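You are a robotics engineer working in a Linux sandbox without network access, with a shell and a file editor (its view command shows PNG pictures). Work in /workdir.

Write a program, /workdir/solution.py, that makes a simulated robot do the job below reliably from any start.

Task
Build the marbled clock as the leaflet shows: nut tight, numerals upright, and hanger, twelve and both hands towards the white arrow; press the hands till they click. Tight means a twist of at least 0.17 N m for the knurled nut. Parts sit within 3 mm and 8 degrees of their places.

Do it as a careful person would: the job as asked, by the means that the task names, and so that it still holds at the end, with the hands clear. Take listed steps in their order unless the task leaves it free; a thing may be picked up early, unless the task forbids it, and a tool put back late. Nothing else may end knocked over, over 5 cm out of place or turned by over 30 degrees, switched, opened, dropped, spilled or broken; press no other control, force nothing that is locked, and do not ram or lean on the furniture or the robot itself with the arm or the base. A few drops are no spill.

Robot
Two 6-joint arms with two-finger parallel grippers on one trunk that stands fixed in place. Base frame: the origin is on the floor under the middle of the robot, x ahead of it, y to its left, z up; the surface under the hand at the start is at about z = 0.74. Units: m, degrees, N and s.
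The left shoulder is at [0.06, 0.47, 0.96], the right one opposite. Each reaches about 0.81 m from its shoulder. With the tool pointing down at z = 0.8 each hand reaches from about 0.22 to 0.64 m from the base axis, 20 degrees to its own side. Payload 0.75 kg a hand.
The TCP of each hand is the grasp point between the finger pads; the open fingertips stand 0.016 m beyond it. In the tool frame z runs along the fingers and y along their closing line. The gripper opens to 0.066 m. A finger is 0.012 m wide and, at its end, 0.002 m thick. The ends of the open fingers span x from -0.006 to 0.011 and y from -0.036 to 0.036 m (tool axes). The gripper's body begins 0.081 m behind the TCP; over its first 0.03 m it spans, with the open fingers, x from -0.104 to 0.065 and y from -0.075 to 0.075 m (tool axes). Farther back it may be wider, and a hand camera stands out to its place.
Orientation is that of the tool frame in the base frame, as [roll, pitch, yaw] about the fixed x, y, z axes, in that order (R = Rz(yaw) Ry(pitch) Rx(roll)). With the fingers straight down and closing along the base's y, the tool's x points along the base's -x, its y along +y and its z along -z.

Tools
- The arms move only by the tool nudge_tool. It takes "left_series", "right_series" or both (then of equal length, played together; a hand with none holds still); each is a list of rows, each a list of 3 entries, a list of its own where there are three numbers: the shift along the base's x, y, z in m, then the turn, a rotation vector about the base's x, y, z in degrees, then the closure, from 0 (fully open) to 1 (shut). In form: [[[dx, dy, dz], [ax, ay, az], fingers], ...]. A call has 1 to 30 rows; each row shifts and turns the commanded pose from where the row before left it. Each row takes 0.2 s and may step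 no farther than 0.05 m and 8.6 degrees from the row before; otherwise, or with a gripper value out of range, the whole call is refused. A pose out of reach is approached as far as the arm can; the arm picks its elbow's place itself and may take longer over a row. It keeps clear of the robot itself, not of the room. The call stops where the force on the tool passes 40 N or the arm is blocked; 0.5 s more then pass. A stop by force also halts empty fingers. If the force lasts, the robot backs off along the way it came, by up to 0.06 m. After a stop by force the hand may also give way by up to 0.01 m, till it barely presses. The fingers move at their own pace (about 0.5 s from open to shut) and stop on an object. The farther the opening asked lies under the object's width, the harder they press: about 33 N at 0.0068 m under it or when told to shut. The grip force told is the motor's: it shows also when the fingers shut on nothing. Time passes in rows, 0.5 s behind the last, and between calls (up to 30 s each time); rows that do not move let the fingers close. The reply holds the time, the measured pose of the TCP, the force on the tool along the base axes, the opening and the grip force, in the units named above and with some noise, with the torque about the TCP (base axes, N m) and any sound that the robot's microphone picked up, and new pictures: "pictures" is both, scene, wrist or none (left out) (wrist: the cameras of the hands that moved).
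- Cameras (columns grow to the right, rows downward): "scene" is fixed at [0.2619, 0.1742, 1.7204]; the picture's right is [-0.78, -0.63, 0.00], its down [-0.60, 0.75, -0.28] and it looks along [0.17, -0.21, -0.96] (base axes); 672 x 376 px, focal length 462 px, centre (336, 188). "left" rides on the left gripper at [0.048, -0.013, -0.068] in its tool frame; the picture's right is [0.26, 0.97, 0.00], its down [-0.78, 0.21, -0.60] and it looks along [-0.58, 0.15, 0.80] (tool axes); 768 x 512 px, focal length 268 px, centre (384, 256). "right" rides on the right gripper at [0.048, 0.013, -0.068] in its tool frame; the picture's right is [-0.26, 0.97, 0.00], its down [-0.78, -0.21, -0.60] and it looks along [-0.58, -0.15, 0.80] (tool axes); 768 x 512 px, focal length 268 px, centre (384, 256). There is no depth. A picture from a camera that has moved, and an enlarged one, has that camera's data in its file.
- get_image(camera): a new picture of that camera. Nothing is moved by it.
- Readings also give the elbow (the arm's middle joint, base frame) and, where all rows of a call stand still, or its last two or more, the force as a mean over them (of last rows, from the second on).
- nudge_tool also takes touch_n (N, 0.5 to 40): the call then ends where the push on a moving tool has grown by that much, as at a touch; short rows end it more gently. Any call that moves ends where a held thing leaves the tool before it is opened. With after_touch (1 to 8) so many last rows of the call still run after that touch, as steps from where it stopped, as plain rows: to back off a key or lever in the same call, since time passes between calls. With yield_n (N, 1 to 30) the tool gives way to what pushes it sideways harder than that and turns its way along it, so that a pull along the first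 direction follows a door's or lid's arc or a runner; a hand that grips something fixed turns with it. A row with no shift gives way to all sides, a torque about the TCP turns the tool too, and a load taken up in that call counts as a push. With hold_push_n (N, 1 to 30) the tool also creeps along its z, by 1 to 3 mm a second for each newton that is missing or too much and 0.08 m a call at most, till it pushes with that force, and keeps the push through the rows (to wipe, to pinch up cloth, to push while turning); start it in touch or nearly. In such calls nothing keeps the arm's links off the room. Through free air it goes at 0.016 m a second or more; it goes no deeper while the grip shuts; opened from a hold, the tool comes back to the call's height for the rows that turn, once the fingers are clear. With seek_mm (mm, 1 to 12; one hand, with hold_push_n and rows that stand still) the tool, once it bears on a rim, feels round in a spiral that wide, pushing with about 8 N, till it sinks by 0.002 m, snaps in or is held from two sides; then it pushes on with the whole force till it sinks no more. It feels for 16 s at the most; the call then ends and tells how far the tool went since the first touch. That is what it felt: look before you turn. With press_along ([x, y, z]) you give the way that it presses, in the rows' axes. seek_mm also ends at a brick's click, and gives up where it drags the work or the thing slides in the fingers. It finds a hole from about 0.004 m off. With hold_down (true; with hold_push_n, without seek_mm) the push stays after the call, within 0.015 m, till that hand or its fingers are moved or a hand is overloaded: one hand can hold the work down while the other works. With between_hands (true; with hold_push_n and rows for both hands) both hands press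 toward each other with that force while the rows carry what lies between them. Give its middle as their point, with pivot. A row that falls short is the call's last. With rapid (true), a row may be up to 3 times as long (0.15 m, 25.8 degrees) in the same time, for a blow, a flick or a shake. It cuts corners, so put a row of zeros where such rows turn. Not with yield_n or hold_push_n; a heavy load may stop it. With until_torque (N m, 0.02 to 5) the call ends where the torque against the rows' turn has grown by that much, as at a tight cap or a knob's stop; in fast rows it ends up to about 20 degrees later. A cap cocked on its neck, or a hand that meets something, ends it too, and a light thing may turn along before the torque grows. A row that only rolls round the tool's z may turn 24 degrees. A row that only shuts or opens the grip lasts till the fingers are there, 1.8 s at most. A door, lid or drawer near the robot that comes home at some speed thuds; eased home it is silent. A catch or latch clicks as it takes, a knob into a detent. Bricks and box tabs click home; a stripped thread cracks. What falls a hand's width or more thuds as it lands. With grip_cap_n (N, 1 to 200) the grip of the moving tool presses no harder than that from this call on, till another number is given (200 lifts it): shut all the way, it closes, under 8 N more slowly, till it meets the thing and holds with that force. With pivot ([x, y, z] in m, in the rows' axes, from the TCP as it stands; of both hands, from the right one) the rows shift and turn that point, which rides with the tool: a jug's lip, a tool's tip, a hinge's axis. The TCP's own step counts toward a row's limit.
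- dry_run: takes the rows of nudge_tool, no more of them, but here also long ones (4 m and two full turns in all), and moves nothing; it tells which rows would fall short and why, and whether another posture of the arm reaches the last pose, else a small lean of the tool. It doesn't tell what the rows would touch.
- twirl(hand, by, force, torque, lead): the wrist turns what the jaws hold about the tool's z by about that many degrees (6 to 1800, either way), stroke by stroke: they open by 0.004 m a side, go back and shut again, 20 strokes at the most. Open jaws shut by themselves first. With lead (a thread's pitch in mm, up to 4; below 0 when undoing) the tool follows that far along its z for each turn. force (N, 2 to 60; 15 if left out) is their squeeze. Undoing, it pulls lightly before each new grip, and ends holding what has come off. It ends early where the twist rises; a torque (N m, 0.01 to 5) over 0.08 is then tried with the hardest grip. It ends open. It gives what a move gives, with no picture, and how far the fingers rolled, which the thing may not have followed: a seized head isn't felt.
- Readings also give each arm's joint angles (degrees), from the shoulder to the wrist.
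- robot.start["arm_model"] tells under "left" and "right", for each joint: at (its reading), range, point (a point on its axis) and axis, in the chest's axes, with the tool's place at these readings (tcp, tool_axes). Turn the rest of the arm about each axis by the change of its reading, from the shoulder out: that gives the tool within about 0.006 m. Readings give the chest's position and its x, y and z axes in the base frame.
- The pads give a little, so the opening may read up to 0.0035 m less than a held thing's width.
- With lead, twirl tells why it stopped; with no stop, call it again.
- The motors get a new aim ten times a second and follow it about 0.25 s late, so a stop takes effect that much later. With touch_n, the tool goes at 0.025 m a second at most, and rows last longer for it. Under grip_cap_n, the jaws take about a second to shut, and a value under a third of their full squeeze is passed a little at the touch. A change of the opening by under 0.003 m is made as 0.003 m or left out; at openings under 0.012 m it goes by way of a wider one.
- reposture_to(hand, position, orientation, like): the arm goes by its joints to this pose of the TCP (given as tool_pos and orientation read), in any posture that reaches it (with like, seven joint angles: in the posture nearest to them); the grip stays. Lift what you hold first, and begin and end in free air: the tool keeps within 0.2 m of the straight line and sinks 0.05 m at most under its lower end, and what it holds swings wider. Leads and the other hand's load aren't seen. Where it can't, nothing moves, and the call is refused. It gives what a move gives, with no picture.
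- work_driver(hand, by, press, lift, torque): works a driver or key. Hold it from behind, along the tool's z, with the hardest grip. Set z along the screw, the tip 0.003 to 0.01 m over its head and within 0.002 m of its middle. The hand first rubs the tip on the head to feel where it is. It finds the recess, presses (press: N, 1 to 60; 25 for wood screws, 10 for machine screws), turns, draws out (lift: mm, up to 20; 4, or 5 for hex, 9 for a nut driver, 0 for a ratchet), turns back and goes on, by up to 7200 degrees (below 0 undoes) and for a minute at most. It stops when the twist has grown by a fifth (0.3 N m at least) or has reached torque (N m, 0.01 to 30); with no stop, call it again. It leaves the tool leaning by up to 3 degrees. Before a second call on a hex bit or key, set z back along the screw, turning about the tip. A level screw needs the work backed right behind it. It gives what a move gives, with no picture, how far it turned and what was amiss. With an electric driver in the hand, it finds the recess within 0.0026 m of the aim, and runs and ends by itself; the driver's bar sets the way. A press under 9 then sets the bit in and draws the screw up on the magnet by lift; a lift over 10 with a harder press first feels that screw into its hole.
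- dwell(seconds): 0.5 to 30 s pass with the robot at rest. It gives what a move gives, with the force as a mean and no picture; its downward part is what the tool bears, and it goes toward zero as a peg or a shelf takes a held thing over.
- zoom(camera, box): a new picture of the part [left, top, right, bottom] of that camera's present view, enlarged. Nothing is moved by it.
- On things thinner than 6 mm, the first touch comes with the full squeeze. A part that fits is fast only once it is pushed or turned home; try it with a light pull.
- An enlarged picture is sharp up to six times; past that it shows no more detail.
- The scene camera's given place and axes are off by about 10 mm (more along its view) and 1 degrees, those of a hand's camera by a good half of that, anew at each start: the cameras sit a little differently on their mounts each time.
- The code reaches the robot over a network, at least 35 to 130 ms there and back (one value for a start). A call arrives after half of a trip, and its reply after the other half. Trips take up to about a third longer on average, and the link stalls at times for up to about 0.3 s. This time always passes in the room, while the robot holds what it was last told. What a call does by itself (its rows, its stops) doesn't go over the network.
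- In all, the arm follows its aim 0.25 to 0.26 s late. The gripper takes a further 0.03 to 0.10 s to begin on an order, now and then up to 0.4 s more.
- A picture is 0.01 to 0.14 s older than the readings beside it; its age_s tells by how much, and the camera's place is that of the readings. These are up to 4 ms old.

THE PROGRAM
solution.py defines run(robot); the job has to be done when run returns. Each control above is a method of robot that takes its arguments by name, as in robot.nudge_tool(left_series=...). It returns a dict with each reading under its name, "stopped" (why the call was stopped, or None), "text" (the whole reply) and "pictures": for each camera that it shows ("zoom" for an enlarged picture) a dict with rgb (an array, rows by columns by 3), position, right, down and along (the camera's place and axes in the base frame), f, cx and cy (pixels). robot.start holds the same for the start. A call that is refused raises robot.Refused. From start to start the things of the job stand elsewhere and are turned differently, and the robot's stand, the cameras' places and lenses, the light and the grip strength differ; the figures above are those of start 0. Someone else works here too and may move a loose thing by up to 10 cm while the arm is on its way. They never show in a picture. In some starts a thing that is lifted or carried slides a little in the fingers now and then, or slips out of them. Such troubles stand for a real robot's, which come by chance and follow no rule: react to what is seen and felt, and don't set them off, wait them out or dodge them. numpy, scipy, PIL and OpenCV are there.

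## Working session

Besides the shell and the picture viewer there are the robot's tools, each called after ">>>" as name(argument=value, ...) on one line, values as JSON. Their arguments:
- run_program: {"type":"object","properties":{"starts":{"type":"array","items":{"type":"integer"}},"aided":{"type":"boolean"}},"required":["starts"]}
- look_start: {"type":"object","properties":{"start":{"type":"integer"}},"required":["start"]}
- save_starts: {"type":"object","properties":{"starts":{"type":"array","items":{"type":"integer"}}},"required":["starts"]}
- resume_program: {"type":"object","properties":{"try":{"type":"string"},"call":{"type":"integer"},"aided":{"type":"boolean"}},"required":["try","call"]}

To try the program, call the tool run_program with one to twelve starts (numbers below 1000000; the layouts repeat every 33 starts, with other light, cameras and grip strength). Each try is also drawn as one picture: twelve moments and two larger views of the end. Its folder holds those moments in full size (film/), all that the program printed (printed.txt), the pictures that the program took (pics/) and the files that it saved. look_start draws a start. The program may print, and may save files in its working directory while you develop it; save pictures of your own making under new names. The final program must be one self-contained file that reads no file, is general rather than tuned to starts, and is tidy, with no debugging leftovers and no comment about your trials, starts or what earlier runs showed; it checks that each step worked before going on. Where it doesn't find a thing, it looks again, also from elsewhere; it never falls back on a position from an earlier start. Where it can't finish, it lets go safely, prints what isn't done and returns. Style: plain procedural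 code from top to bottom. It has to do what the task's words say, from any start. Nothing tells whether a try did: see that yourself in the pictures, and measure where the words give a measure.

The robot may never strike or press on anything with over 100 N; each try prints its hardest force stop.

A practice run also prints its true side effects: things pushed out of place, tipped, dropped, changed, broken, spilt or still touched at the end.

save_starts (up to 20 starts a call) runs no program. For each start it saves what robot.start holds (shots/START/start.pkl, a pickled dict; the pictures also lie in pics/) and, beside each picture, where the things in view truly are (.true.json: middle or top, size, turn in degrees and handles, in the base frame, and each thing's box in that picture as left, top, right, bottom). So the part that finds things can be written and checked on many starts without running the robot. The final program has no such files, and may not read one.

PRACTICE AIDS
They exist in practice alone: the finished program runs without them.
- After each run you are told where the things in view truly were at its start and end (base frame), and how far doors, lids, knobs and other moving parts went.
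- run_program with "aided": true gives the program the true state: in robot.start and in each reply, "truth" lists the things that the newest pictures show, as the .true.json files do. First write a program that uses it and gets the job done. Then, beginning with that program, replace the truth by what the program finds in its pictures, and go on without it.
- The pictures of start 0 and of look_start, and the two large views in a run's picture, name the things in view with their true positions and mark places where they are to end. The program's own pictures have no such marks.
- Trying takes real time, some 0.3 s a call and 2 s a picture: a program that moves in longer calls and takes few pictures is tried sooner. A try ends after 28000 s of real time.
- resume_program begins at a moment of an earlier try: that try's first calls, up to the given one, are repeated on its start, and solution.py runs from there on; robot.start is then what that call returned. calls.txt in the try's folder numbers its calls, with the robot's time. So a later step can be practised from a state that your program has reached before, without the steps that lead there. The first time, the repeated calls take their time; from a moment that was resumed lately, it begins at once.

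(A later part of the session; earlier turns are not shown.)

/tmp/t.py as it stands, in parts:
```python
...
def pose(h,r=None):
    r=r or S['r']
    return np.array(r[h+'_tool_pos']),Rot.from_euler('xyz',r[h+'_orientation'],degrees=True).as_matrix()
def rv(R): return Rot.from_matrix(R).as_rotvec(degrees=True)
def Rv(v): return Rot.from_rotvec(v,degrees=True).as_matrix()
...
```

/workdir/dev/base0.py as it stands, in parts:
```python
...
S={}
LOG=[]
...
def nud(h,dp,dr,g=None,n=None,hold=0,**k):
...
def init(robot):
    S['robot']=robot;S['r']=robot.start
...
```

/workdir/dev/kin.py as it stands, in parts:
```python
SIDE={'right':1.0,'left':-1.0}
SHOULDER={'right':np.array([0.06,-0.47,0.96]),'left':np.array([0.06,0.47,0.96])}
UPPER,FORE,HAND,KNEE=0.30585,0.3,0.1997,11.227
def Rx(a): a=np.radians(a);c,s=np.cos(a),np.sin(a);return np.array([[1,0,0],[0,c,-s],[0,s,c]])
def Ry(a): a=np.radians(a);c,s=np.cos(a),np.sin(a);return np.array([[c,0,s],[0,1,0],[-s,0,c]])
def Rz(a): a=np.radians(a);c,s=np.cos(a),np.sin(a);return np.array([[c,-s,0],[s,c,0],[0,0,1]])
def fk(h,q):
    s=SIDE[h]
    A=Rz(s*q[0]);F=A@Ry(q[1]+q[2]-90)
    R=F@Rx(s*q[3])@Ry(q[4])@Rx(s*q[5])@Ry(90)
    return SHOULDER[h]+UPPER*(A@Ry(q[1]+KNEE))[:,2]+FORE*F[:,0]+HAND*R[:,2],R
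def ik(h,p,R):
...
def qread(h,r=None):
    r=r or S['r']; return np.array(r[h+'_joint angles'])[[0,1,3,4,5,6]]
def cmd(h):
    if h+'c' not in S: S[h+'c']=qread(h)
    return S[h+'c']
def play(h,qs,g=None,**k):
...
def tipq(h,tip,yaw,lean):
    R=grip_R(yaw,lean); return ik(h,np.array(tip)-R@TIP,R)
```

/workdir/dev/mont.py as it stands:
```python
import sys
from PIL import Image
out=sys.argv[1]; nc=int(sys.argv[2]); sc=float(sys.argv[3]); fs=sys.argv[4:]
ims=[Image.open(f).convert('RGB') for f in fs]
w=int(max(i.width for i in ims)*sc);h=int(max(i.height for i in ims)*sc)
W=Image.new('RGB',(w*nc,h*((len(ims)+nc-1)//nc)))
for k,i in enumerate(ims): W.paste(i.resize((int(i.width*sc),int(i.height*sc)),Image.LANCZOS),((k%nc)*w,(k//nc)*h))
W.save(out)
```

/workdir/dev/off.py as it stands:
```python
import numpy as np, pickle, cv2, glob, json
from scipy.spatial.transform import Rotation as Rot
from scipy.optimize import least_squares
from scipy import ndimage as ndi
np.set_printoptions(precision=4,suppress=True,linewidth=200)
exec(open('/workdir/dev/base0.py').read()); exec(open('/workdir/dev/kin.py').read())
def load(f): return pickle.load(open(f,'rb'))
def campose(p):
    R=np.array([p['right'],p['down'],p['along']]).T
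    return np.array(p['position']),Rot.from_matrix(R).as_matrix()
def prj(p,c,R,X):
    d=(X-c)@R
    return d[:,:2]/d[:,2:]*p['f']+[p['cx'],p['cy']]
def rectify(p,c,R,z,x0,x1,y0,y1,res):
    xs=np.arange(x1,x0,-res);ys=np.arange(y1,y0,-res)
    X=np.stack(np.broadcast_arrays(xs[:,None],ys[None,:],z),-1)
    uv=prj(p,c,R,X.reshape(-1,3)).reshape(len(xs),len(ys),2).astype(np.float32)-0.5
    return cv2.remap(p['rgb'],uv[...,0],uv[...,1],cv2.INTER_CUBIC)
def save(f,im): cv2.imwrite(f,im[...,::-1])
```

```bash
cd /workdir; cat >> dev/off.py <<'E'
def axes(h,q):
    s=SIDE[h];A=Rz(s*q[0]);F=A@Ry(q[1]+q[2]-90);B=F@Rx(s*q[3]);C=B@Ry(q[4])
    e=SHOULDER[h]+UPPER*(A@Ry(q[1]+KNEE))[:,2];w=e+FORE*F[:,0]
    return np.array([[0,0,s],A[:,1],A[:,1],s*F[:,0],B[:,1],s*C[:,0]]),np.array([SHOULDER[h],SHOULDER[h],e,w,w,w])
def plot(series,W=600,H=260,title=''):
    im=np.full((H,W,3),255,np.uint8)
    xs=np.concatenate([np.asarray(s[0],float) for s in series]);ys=np.concatenate([np.asarray(s[1],float) for s in series])
    x0,x1,y0,y1=xs.min(),xs.max()+1e-9,ys.min(),ys.max()+1e-9
    cols=[(200,0,0),(0,0,220),(0,150,0),(200,120,0),(150,0,150),(0,150,150)]
    f=lambda x,y:np.c_[45+(np.asarray(x)-x0)/(x1-x0)*(W-55),H-20-(np.asarray(y)-y0)/(y1-y0)*(H-40)].astype(np.int32)
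    if y0<0<y1: cv2.polylines(im,[f([x0,x1],[0,0])],False,(190,190,190))
    for k,(x,y) in enumerate(series):
        P=f(x,y);cv2.polylines(im,[P],False,cols[k%6],1,cv2.LINE_AA)
        for p in P: cv2.circle(im,tuple(int(v) for v in p),2,cols[k%6],-1)
    for t,p in((f'{y1:.2f}',(0,20)),(f'{y0:.2f}',(0,H-20)),(f'{x0:.2f}',(40,H-4)),(f'{x1:.2f}',(W-50,H-4)),(title,(W//3,14))): cv2.putText(im,t,p,0,0.42,(0,0,0),1,cv2.LINE_AA)
    return im
E
python3 - <<'E'
exec(open('/workdir/dev/off.py').read())
D={}
for s in(0,66):
    L=load(f'runs/008_start{s}/log.pkl')[1:]
    h='right'
    C=np.array([l[1][-1] for l in L]);Q=np.array([ik(h,*pose(h,l[2])) for l in L]);Jr=np.array([qread(h,l[2]) for l in L])
    tau=[]
    for l,q in zip(L,Q):
        a,o=axes(h,q);t=pose(h,l[2])[0];F=np.array(l[2]['right_wrist_force']);M=np.array(l[2]['right_torque'])
        tau.append([ai@(M+np.cross(t-oi,F)) for ai,oi in zip(a,o)])
    tau=np.array(tau)
    print(C[0],'\n',(Q-C)[:4],'\n',(Jr-Q).mean(0),(Jr-Q).std(0))
    for j in range(6):
        e=(C-Q)[:,j];A=np.c_[e,np.ones(len(e))];k=np.linalg.lstsq(A,tau[:,j],rcond=None)[0]
        print(j,'kp',k[0]*57.3,'tau0',k[1],'res',np.std(tau[:,j]-A@k))
    D[s]=C,Q,tau
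ims=[]
for j in range(6):
    sl=slice(4+28*j,4+28*(j+1))
    ims.append(np.hstack([plot([(D[s][0][sl,j]-C[0,j],D[s][1][sl,j]-C[0,j]) for s in D],500,230,f'j{j} act vs cmd'),plot([(np.arange(len(C)),(D[s][1]-D[s][0])[:,j]) for s in D],700,230,'act-cmd'),plot([((D[s][0]-D[s][1])[:,j],D[s][2][:,j]) for s in D],400,230,'tau vs e')]))
save('pics/a.png',np.vstack(ims))
E
cd runs/008_start0;  python3 ../../dev/mont.py ../../pics/b.png 4 0.6 own0.png own0.4.png own0.7.png own1.0.png sidez0.png sidez1.png sidez2.png sidez3.png side0.png side1.png side2.png side3.png
```

```text
[  54.9452   33.5603   80.3869  -28.6002   47.5502 -118.9575] 
 [[-0.2882  0.6288  0.6784  0.4     0.4516  0.1012]
 [-0.2775  0.675   0.5741  0.4216  0.5075  0.0758]
 [-0.2707  0.6897  0.5475  0.4247  0.5208  0.0756]
 [-0.252   0.6403  0.6296  0.3167  0.4089  0.0899]] 
 [ 0.0095  0.0032  0.0295 -0.0545 -0.0374 -0.0053] [0.0397 0.0348 0.0571 0.0565 0.0574 0.0612]
0 kp -74.60010554925347 tau0 -0.02874193839630258 res 0.4514708825251929
1 kp -92.0473826925536 tau0 -1.6255637189640655 res 0.7091874638133664
2 kp -209.61556902627052 tau0 -1.555398024413798 res 1.3496791752401667
3 kp -22.42105730497533 tau0 -0.028854104857642626 res 0.18732603191505454
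4 kp -129.01953037462428 tau0 -0.010079192634947916 res 0.7247976055397425
5 kp -7.0331259641220445 tau0 0.01178625691818619 res 0.07377398865447227
[  54.9452   33.5603   80.3869  -28.6002   47.5502 -118.9575] 
 [[-0.3219  0.4763  0.8079  0.4491  0.0084  0.2091]
 [-0.3214  0.4457  0.8769  0.4093 -0.2036  0.1631]
 [-0.3118  0.4352  0.8956  0.4027 -0.2069  0.1789]
 [-0.3051  0.4584  0.875   0.3995 -0.2063  0.1878]] 
 [ 0.0018 -0.0068  0.0235 -0.0666 -0.0248  0.0102] [0.0343 0.0367 0.0595 0.057  0.0593 0.0624]
0 kp -60.606905677900635 tau0 -0.09355981652015243 res 0.3954263147097589
1 kp -92.66586889146572 tau0 -1.6043426959251967 res 0.606824307556933
2 kp -232.49796711665576 tau0 -1.6433055652097657 res 1.121822786678571
3 kp -18.73744688564207 tau0 -0.011635106665755221 res 0.16700830086899146
4 kp -61.70926613017417 tau0 0.20151602386236192 res 0.7635493461897135
5 kp -3.5462843483541664 tau0 0.020954795356832857 res 0.06262614774455573
```

View /workdir/pics/a.png

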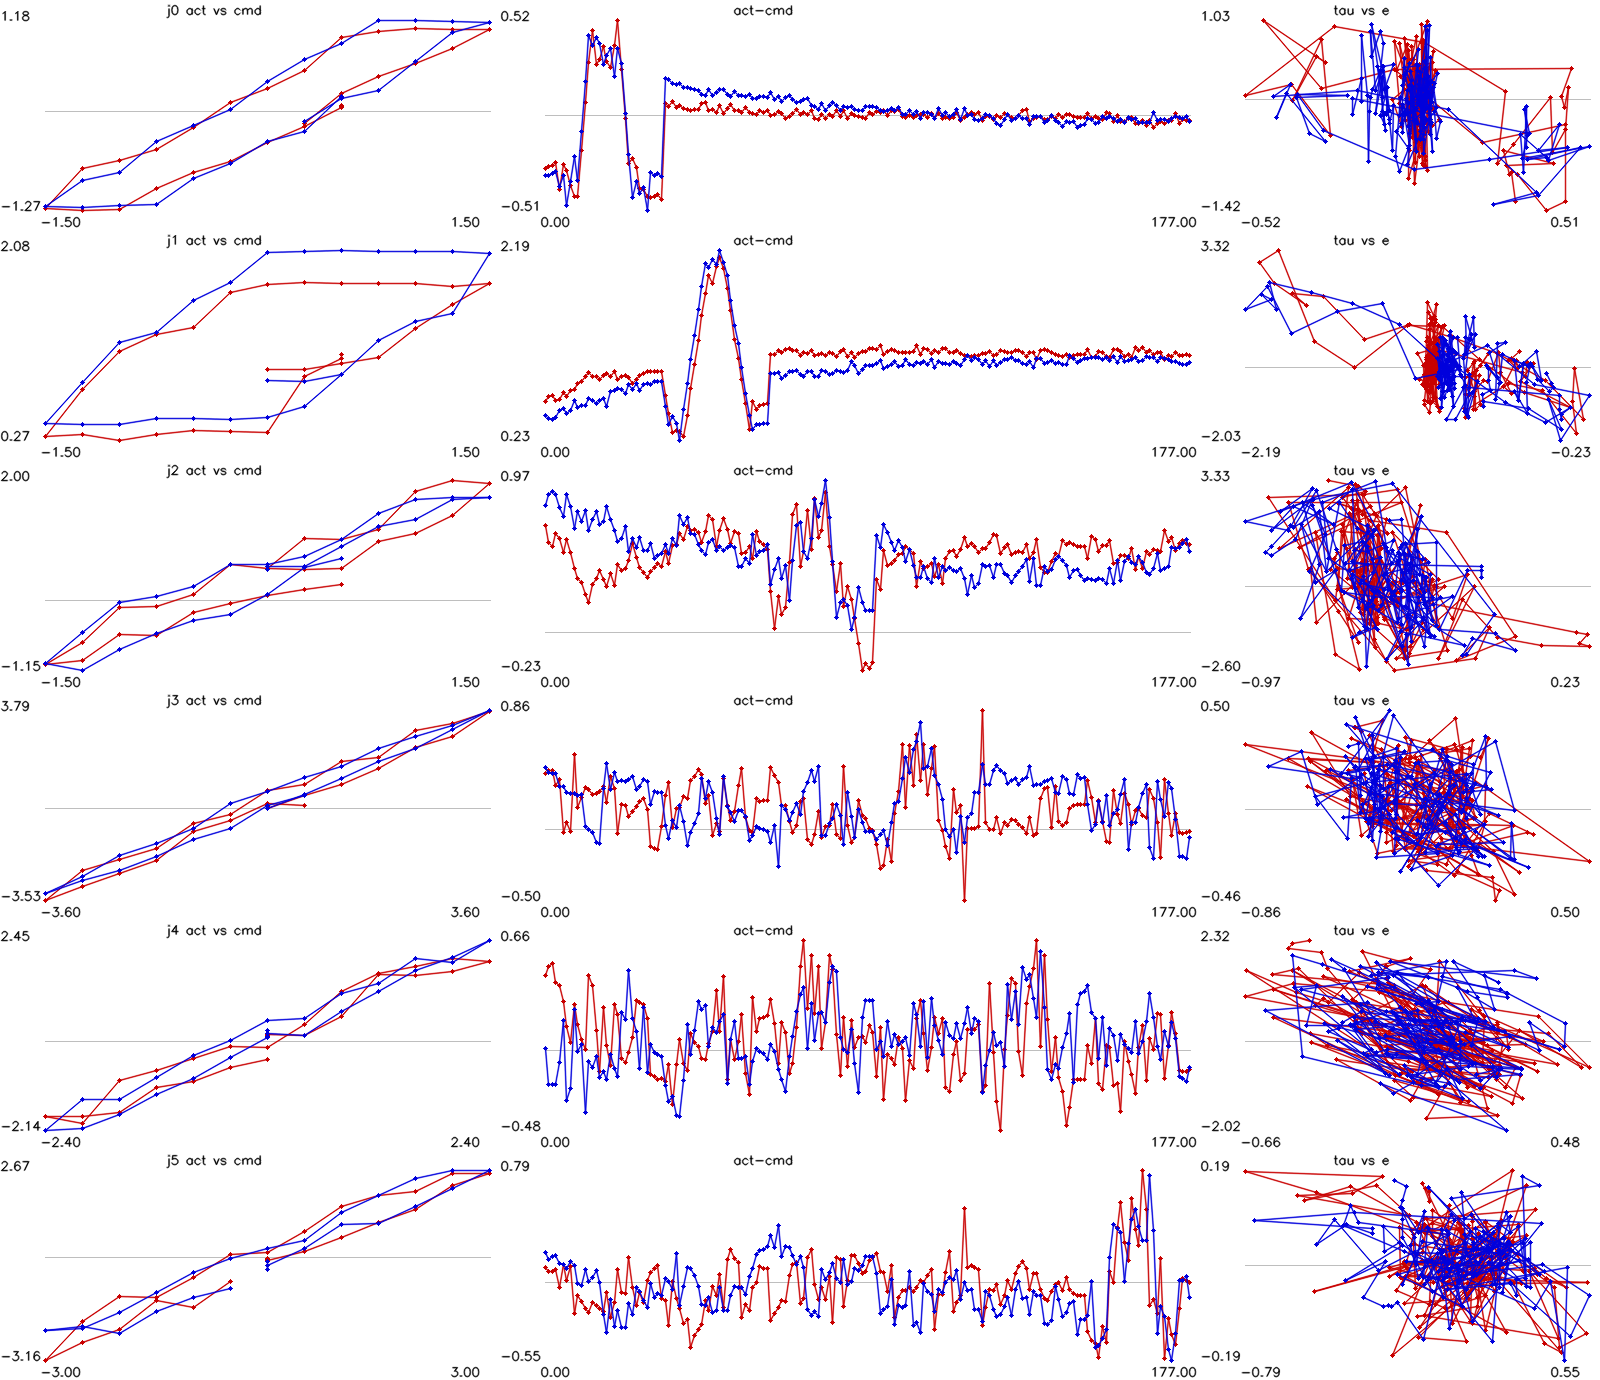

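View /workdir/pics/b.png

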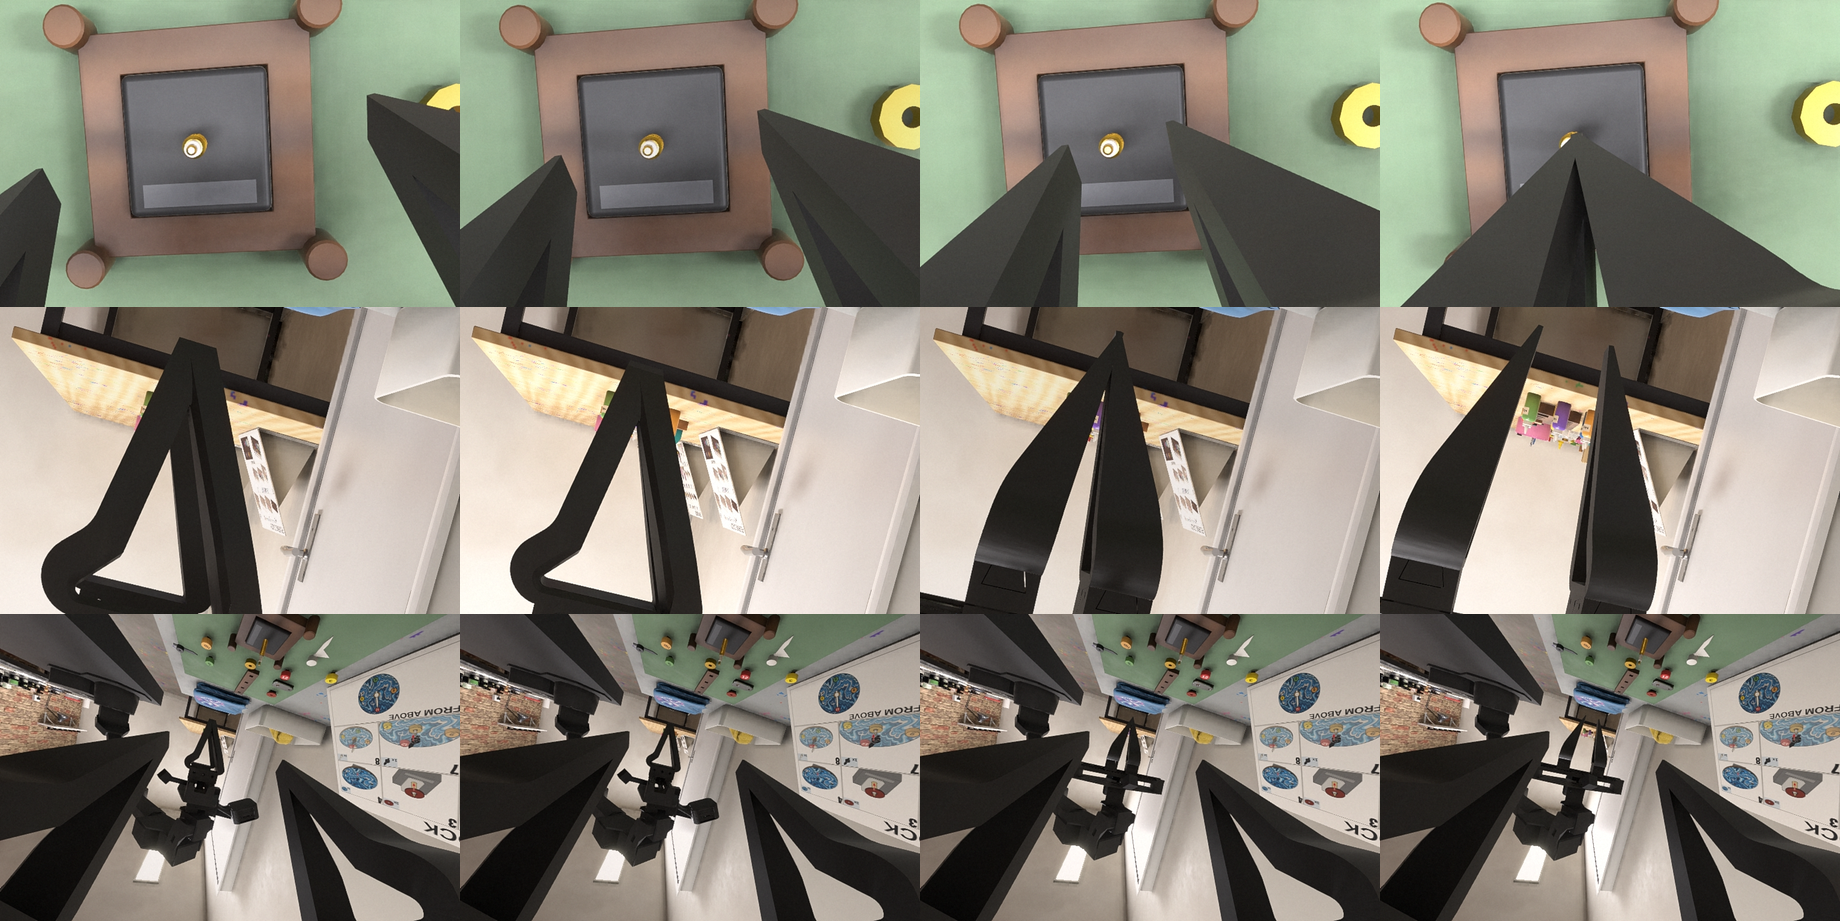

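```bash
cd /workdir; cat >> dev/kin.py <<'E'
def rep(h,q):
    p,R=fk(h,q)
    S['r']=S['robot'].reposture_to(hand=h,position=list(p),orientation=list(Rot.from_matrix(R).as_euler('xyz',degrees=True)),like=list(np.insert(q,2,0)))
    S[h+'c']=q.copy()
    LOG.append((h,np.array([q]),{a:b for a,b in S['r'].items() if a!='pictures'}))
E
cat dev/base0.py dev/kin.py > solution.py; cat >> solution.py <<'E'
def run(robot):
    init(robot)
    rep('left',tipq('left',[0.35,0.55,0.98],-30,0))
    h='right'
    q0=tipq(h,[0.45,-0.05,0.87],10,30)
    rep(h,q0)
    def rec(): LOG.append((h,np.array([cmd(h)]),{a:b for a,b in S['r'].items() if a!='pictures'}))
    for i in range(15): S['r']=robot.dwell(seconds=0.5);rec()
    for i in range(15): nud(h,[0,0,0],[0,0,0]);LOG.pop();rec()
    for i in range(15): nud(h,[0,0,0.00002*(-1)**i],[0,0,0]);LOG.pop();rec()
    for i in range(15): nud(h,[0,0,0.0003*(-1)**i],[0,0,0]);LOG.pop();rec()
    for i in range(15): nud(h,[0,0,0.0003*(-1)**i],[0,0,0],hold=3);LOG.pop();rec()
    for i in range(15): nud(h,[0,0,0],[0,0,0],hold=3);LOG.pop();rec()
    up=tipq(h,[0.45,-0.05,0.885],10,30)
    for i in range(15): play(h,[up,up,q0,q0])
    for i in range(15): play(h,[up,up]+[up+(q0-up)*k/8 for k in range(1,9)]+[q0]*2)
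    A=np.array([.6,1.4,.6,.5,.5,.5])
    for i in range(15): play(h,[q0+A*(1-k/12)*(-1)**(k//2) for k in range(12)]+[q0]*2)
    pickle.dump(LOG,open('log.pkl','wb'))
E
```

```text
(no output)
```

>>> run_program(starts=[0])

```text
start 0: the program ran to its end; ended at 214 s after 137 calls; force stops 0; side effects: none; picture: runs/009_start0/film.png
truly, at the start (base frame, m): clock hanger middle [0.555, -0.185, 0.761], turned -90.0 degrees; rubber washer middle [0.555, -0.25, 0.761], turned 90.0 degrees; marbled clock face middle [0.45, 0.155, 0.786], turned -65.0 degrees; numeral twelve peg middle [0.531, -0.129, 0.76], turned 15.0 degrees; numeral three peg middle [0.606, -0.08, 0.76], turned -137.0 degrees; numeral six peg middle [0.366, -0.193, 0.76], turned 20.0 degrees; numeral nine peg middle [0.356, -0.129, 0.76], turned 64.0 degrees; knurled nut middle [0.454, -0.15, 0.756], turned -58.0 degrees; hour hand middle [0.307, -0.202, 0.756], turned -98.0 degrees; minute hand middle [0.543, -0.045, 0.757], turned 10.0 degrees; clock movement middle [0.45, -0.05, 0.78], turned -90.0 degrees; green lesson board middle [0.45, -0.05, 0.761], turned -90.0 degrees; thin pin middle [0.336, 0.335, 0.774], turned 90.0 degrees; thick pin middle [0.374, 0.335, 0.774], turned 90.0 degrees; thick pin middle [0.415, 0.336, 0.774], turned 90.0 degrees; folded paint shirt middle [0.43, -0.485, 0.771], turned -89.0 degrees
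truly, at the end (base frame, m): clock hanger middle [0.555, -0.185, 0.761], turned -90.0 degrees; rubber washer middle [0.555, -0.25, 0.761], turned 90.0 degrees; marbled clock face middle [0.45, 0.155, 0.786], turned -65.0 degrees; numeral twelve peg middle [0.531, -0.129, 0.76], turned 15.0 degrees; numeral three peg middle [0.606, -0.08, 0.76], turned -137.0 degrees; numeral six peg middle [0.366, -0.193, 0.76], turned 20.0 degrees; numeral nine peg middle [0.356, -0.129, 0.76], turned 64.0 degrees; knurled nut middle [0.454, -0.15, 0.756], turned -58.0 degrees; hour hand middle [0.307, -0.202, 0.756], turned -98.0 degrees; minute hand middle [0.543, -0.045, 0.757], turned 10.0 degrees; clock movement middle [0.45, -0.05, 0.78], turned -90.0 degrees; green lesson board middle [0.45, -0.05, 0.761], turned -90.0 degrees; comb handle middle [0.332, 0.63, 0.772], turned -90.0 degrees; cork strip middle [0.408, 0.63, 0.754], turned -90.0 degrees; batten rest middle [0.37, 0.63, 0.746], turned -90.0 degrees; comb bar middle [0.525, 0.63, 0.826], turned -90.0 degrees
```

```bash
cd /workdir; python3 - <<'E'
exec(open('/workdir/dev/off.py').read())
L=load(f'runs/009_start0/log.pkl')[1:]
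h='right'
C=np.array([l[1][-1] for l in L]);Q=np.array([ik(h,*pose(h,l[2])) for l in L])
P=np.array([pose(h,l[2])[0] for l in L]);P=(P-fk(h,C[0])[0])*1000@Rz(50)
n=np.arange(len(L))
ims=[plot([(n,(Q-C)[:,j]) for j in (0,1,2)],1400,300,'j0 r, j1 b, j2 g'),plot([(n,(Q-C)[:,j]) for j in (3,4,5)],1400,300,'j3,4,5'),plot([(n,P[:,j]) for j in range(3)],1400,300,'radial,tang,z mm')]
save('pics/a.png',np.vstack(ims))
for k in range(9): print(k,P[1+15*k+2:1+15*k+15].std(0))
E
```

```text
0 [0.4854 0.3541 0.1814]
1 [0.1023 0.1429 0.091 ]
2 [0.078 0.071 0.112]
3 [0.0776 0.0362 0.1273]
4 [0.0966 0.0409 0.0606]
5 [0.0852 0.0321 0.0738]
6 [1.08   0.1799 1.208 ]
7 [0.4391 0.123  0.6895]
8 [0.7427 0.8169 1.5553]
```

View /workdir/pics/a.png

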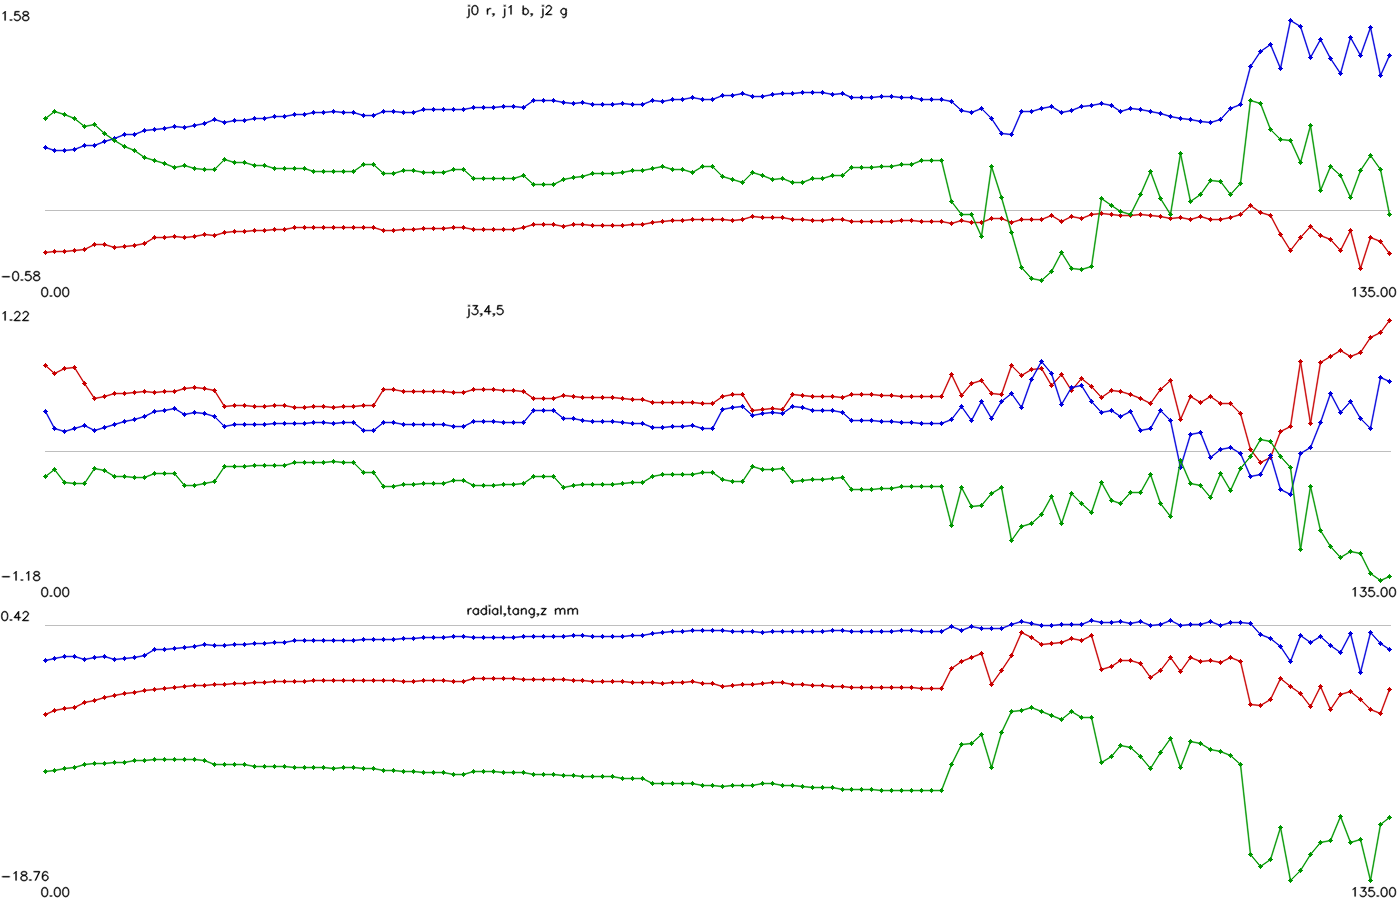

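```bash
cd /workdir; python3 - <<'E'
exec(open('/workdir/dev/off.py').read())
ims=[]
for s in (0,66):
  L=load(f'runs/008_start{s}/log.pkl')[1:]
  h='right'
  P=np.array([pose(h,l[2])[0]-fk(h,l[1][-1])[0] for l in L])*1000@Rz(50)
  O=np.array([rv(pose(h,l[2])[1]@fk(h,l[1][-1])[1].T) for l in L])@Rz(50)
  n=np.arange(len(L))
  ims+=[plot([(n,P[:,j]-np.median(P[:,j])) for j in range(3)],1400,300,'radial,tang,z mm'),plot([(n,O[:,j]) for j in range(3)],1400,200,'rot')]
save('pics/a.png',np.vstack(ims))
print(L[8][2]['text'])
E
```

```text
time: 11.3
left_tool_pos: [0.3472, 0.55, 0.9902]
left_orientation: [179.1, 0.8, -30.6]
left_wrist_force: [5.9, 1.0, 1.4]
left_torque: [0.01, 0.08, -0.07]
left_opening: 0.066
left_grip_force: 0.0
left_joint angles: [-15.6, -9.0, 0.0, 113.6, 0.1, 76.5, 133.8]
left_elbow: [0.071, 0.4729, 1.266]
right_tool_pos: [0.4288, -0.0493, 0.8718]
right_orientation: [179.0, -28.8, 11.2]
right_wrist_force: [-3.0, -7.1, 1.3]
right_torque: [-0.07, 0.08, 0.0]
right_opening: 0.066
right_grip_force: 0.0
right_joint angles: [56.0, 34.1, 0.0, 81.1, -28.4, 47.7, -118.9]
right_elbow: [0.182, -0.2901, 1.175]
right joints allow a turn about the tool's z of: [290.0, -50.0]
chest position: [0.0, 0.0002, 0.96]
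chest axes: [[1.0, 0.0, 0.0], [0.0, 1.0, 0.0], [0.0, 0.0, 1.0]]
```

View /workdir/pics/a.png

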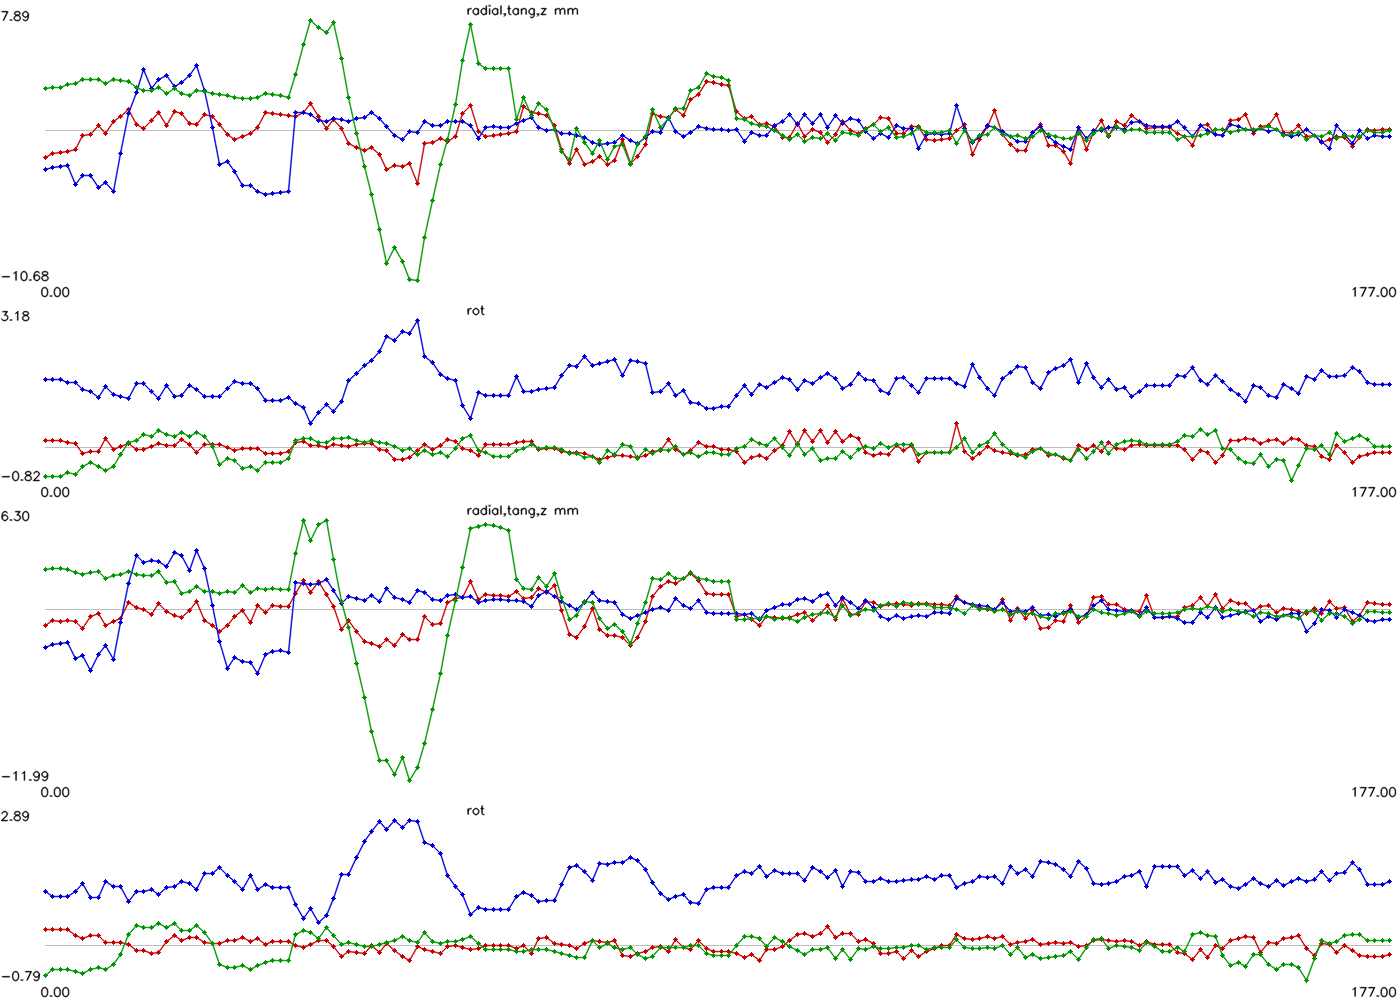

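```bash
cd /workdir
cat > dev/fing.py <<'E'
exec(open('/workdir/dev/off.py').read())
G=dict(xa=-2.,xb=7.5,yi=0.,t=2.,sa=0.15,sb=0.35,si=0.03,so=0.2,zt=16.)
def verts(g,w,s,L=22):
    return np.array([[x,s*(w/2+y),g['zt']-d] for d in(0,L) for x in(g['xa']-g['sa']*d,g['xb']+g['sb']*d) for y in(g['yi']+g['si']*d,g['yi']+g['t']+g['so']*d)])
items=[]
def mount0(p,h):
    c,R=campose(p);t,Rt=pose(h,p['state']); return Rt.T@(c-t)*1000,Rt.T@R
M={};PRI={}
kin={(0,'right'):[8.9,-2.1,3.2],(0,'left'):[3.8,1.7,2.5],(33,'right'):[-3.5,.3,-.8],(33,'left'):[-5.2,-4.5,-.3],(66,'right'):[-1.6,3,2.9],(66,'left'):[5.6,.3,-3.8]}
for (s,h),d in kin.items():
    for i in ((0,1,2,5) if h=='right' else (17,18,19,24)):
        p=load(f'runs/007_start{s}/c{i:02d}.pkl');items.append((p,(s,h),p['state'][h+'_opening']*1000))
    c,R=mount0(p,h);M[s,h]=(np.array([47.6,12.9*SIDE[h],-68])+d,R)
for s in(0,66):
    for g in(0,0.4,0.7):
        p=load(f'runs/008_start{s}/own{g}.pkl');items.append((p,(s,'right'),p['state']['right_opening']*1000))
for k in (0,3):
  for s in(0,66):
    p=load(f'runs/008_start{s}/sidez{k}.pkl');c,R=campose(p);t,Rt=pose('right',p['state'])
    items.append((p,('side',k,s),p['state']['right_opening']*1000));M['side',k,s]=(Rt.T@(c-t)*1000,Rt.T@R)
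mk=list(M);gk=[k for k in G if k!='zt']
def unpack(v):
    g={**G,**dict(zip(gk,v))};m={}
    for i,k in enumerate(mk):
        x=v[len(gk)+6*i:][:6];m[k]=(M[k][0]+x[:3],Rv(x[3:])@M[k][1])
    return g,m
def samples(p,g,c,R,w,L):
    out=[];im=p['rgb'].astype(np.float32).mean(-1)
    hs=[prj(p,c,R,verts(g,w,s)).astype(np.float32) for s in(1,-1)]
    for s,uv,other in zip((1,-1),hs,hs[::-1]):
        H=cv2.convexHull(uv,returnPoints=False).ravel();oh=cv2.convexHull(other)
        for a,b in zip(H,np.roll(H,-1)):
            if a>=4 and b>=4: continue
            t=uv[b]-uv[a];l=np.linalg.norm(t);n=np.array([t[1],-t[0]])/l
            if n@(uv[a]-uv.mean(0))<0:n=-n
            if l<4: continue
            for f in np.linspace(.15,.85,6):
                u=uv[a]+f*t
                if cv2.pointPolygonTest(oh,tuple(map(float,u)),True)>-4: continue
                ss=np.arange(-L-2,L+2.1,.5);pr=ndi.map_coordinates(im,(u+ss[:,None]*n-.5).T[::-1],order=1)
                d=ndi.gaussian_filter1d(pr,1.2,order=1)*(np.minimum.accumulate(pr[::-1])[::-1]*0+1);d[:4]=0;d[-4:]=0
                d*=np.roll(pr,4)<75
                k=d.argmax()
                if d[k]<4: continue
                o=ss[k]+.25*(d[k-1]-d[k+1])/(d[k-1]-2*d[k]+d[k+1])
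                out.append((s,a,b,f,*(u+o*n),*n))
    return np.array(out)
v=np.r_[[G[k] for k in gk],np.zeros(6*len(mk))]
# coarse start for the side views
for it,L in enumerate([10,8,5,3,2.5,2.5]):
    g,m=unpack(v)
    use=[i for i in items if i[1][0]!='side']
    SS=[samples(p,g,*m[k],w,L*(2 if p['f']>300 else 1)) for p,k,w in use]
    def f(v):
        g,m=unpack(v);r=[]
        for (p,k,w),s in zip(use,SS):
            V=np.array([verts(g,w,1),verts(g,w,-1)]);i=(s[:,0]<0)*1
            X=V[i,s[:,1].astype(int)]*(1-s[:,3:4])+V[i,s[:,2].astype(int)]*s[:,3:4]
            r.append(((prj(p,*m[k],X)-s[:,4:6])*s[:,6:8]).sum(1)/(2 if p['f']>300 else 1))
        return np.concatenate(r+[(v[len(gk):].reshape(-1,6)/([1.5]*3+[.5]*3)).ravel(),(v[:len(gk)]-[G[k] for k in gk])/[5,5,3,.5,.3,.3,.2,.2]])
    r=least_squares(f,v,loss='soft_l1',f_scale=.3*L/2.5);v=r.x
    print(np.median(abs(r.fun)),{k:round(float(x),3) for k,x in zip(gk,v)})
print(v[len(gk):].reshape(-1,6)[:6])
g,m=unpack(v);ims=[]
for p,k,w in [items[24],items[26]]:
    im=p['rgb'].copy()
    for s in(1,-1): cv2.polylines(im,[cv2.convexHull(((prj(p,*m[k],verts(g,w,s))-.5)*16).astype(np.int32))],True,(255,0,255),1,cv2.LINE_AA,4)
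    ims.append(im)
save('pics/a.png',np.hstack(ims))
E
python3 dev/fing.py
```

```text
0.18702550339172103 {'xa': -1.451, 'xb': 8.173, 'yi': -0.074, 't': 2.27, 'sa': 0.313, 'sb': 0.243, 'si': 0.079, 'so': 0.364}
0.13988534546722836 {'xa': -1.578, 'xb': 8.311, 'yi': -0.02, 't': 1.704, 'sa': 0.351, 'sb': 0.193, 'si': 0.095, 'so': 0.46}
0.11588164171296401 {'xa': -1.522, 'xb': 8.394, 'yi': -0.056, 't': 1.682, 'sa': 0.347, 'sb': 0.197, 'si': 0.093, 'so': 0.448}
0.11465591835255987 {'xa': -1.518, 'xb': 8.402, 'yi': -0.058, 't': 1.677, 'sa': 0.347, 'sb': 0.197, 'si': 0.093, 'so': 0.448}
0.11012555468245466 {'xa': -1.502, 'xb': 8.417, 'yi': -0.071, 't': 1.663, 'sa': 0.344, 'sb': 0.197, 'si': 0.092, 'so': 0.448}
0.11084737266637723 {'xa': -1.492, 'xb': 8.431, 'yi': -0.072, 't': 1.663, 'sa': 0.344, 'sb': 0.196, 'si': 0.091, 'so': 0.449}
[[ 0.8866 -1.2611 -0.7667  0.0489 -0.1729 -0.1443]
 [-0.4293  0.0678  1.2774  0.3414  0.3647 -0.6708]
 [-0.8841  0.0021  1.1191 -0.1077 -0.1903  1.0326]
 [-0.4435  0.2479  1.5376  0.0536 -0.0358  0.042 ]
 [ 0.6645 -0.8459 -1.7625  0.2311  0.0415 -0.0151]
 [ 0.1463  0.4337  0.1959 -0.1267  0.1139 -0.1597]]
```

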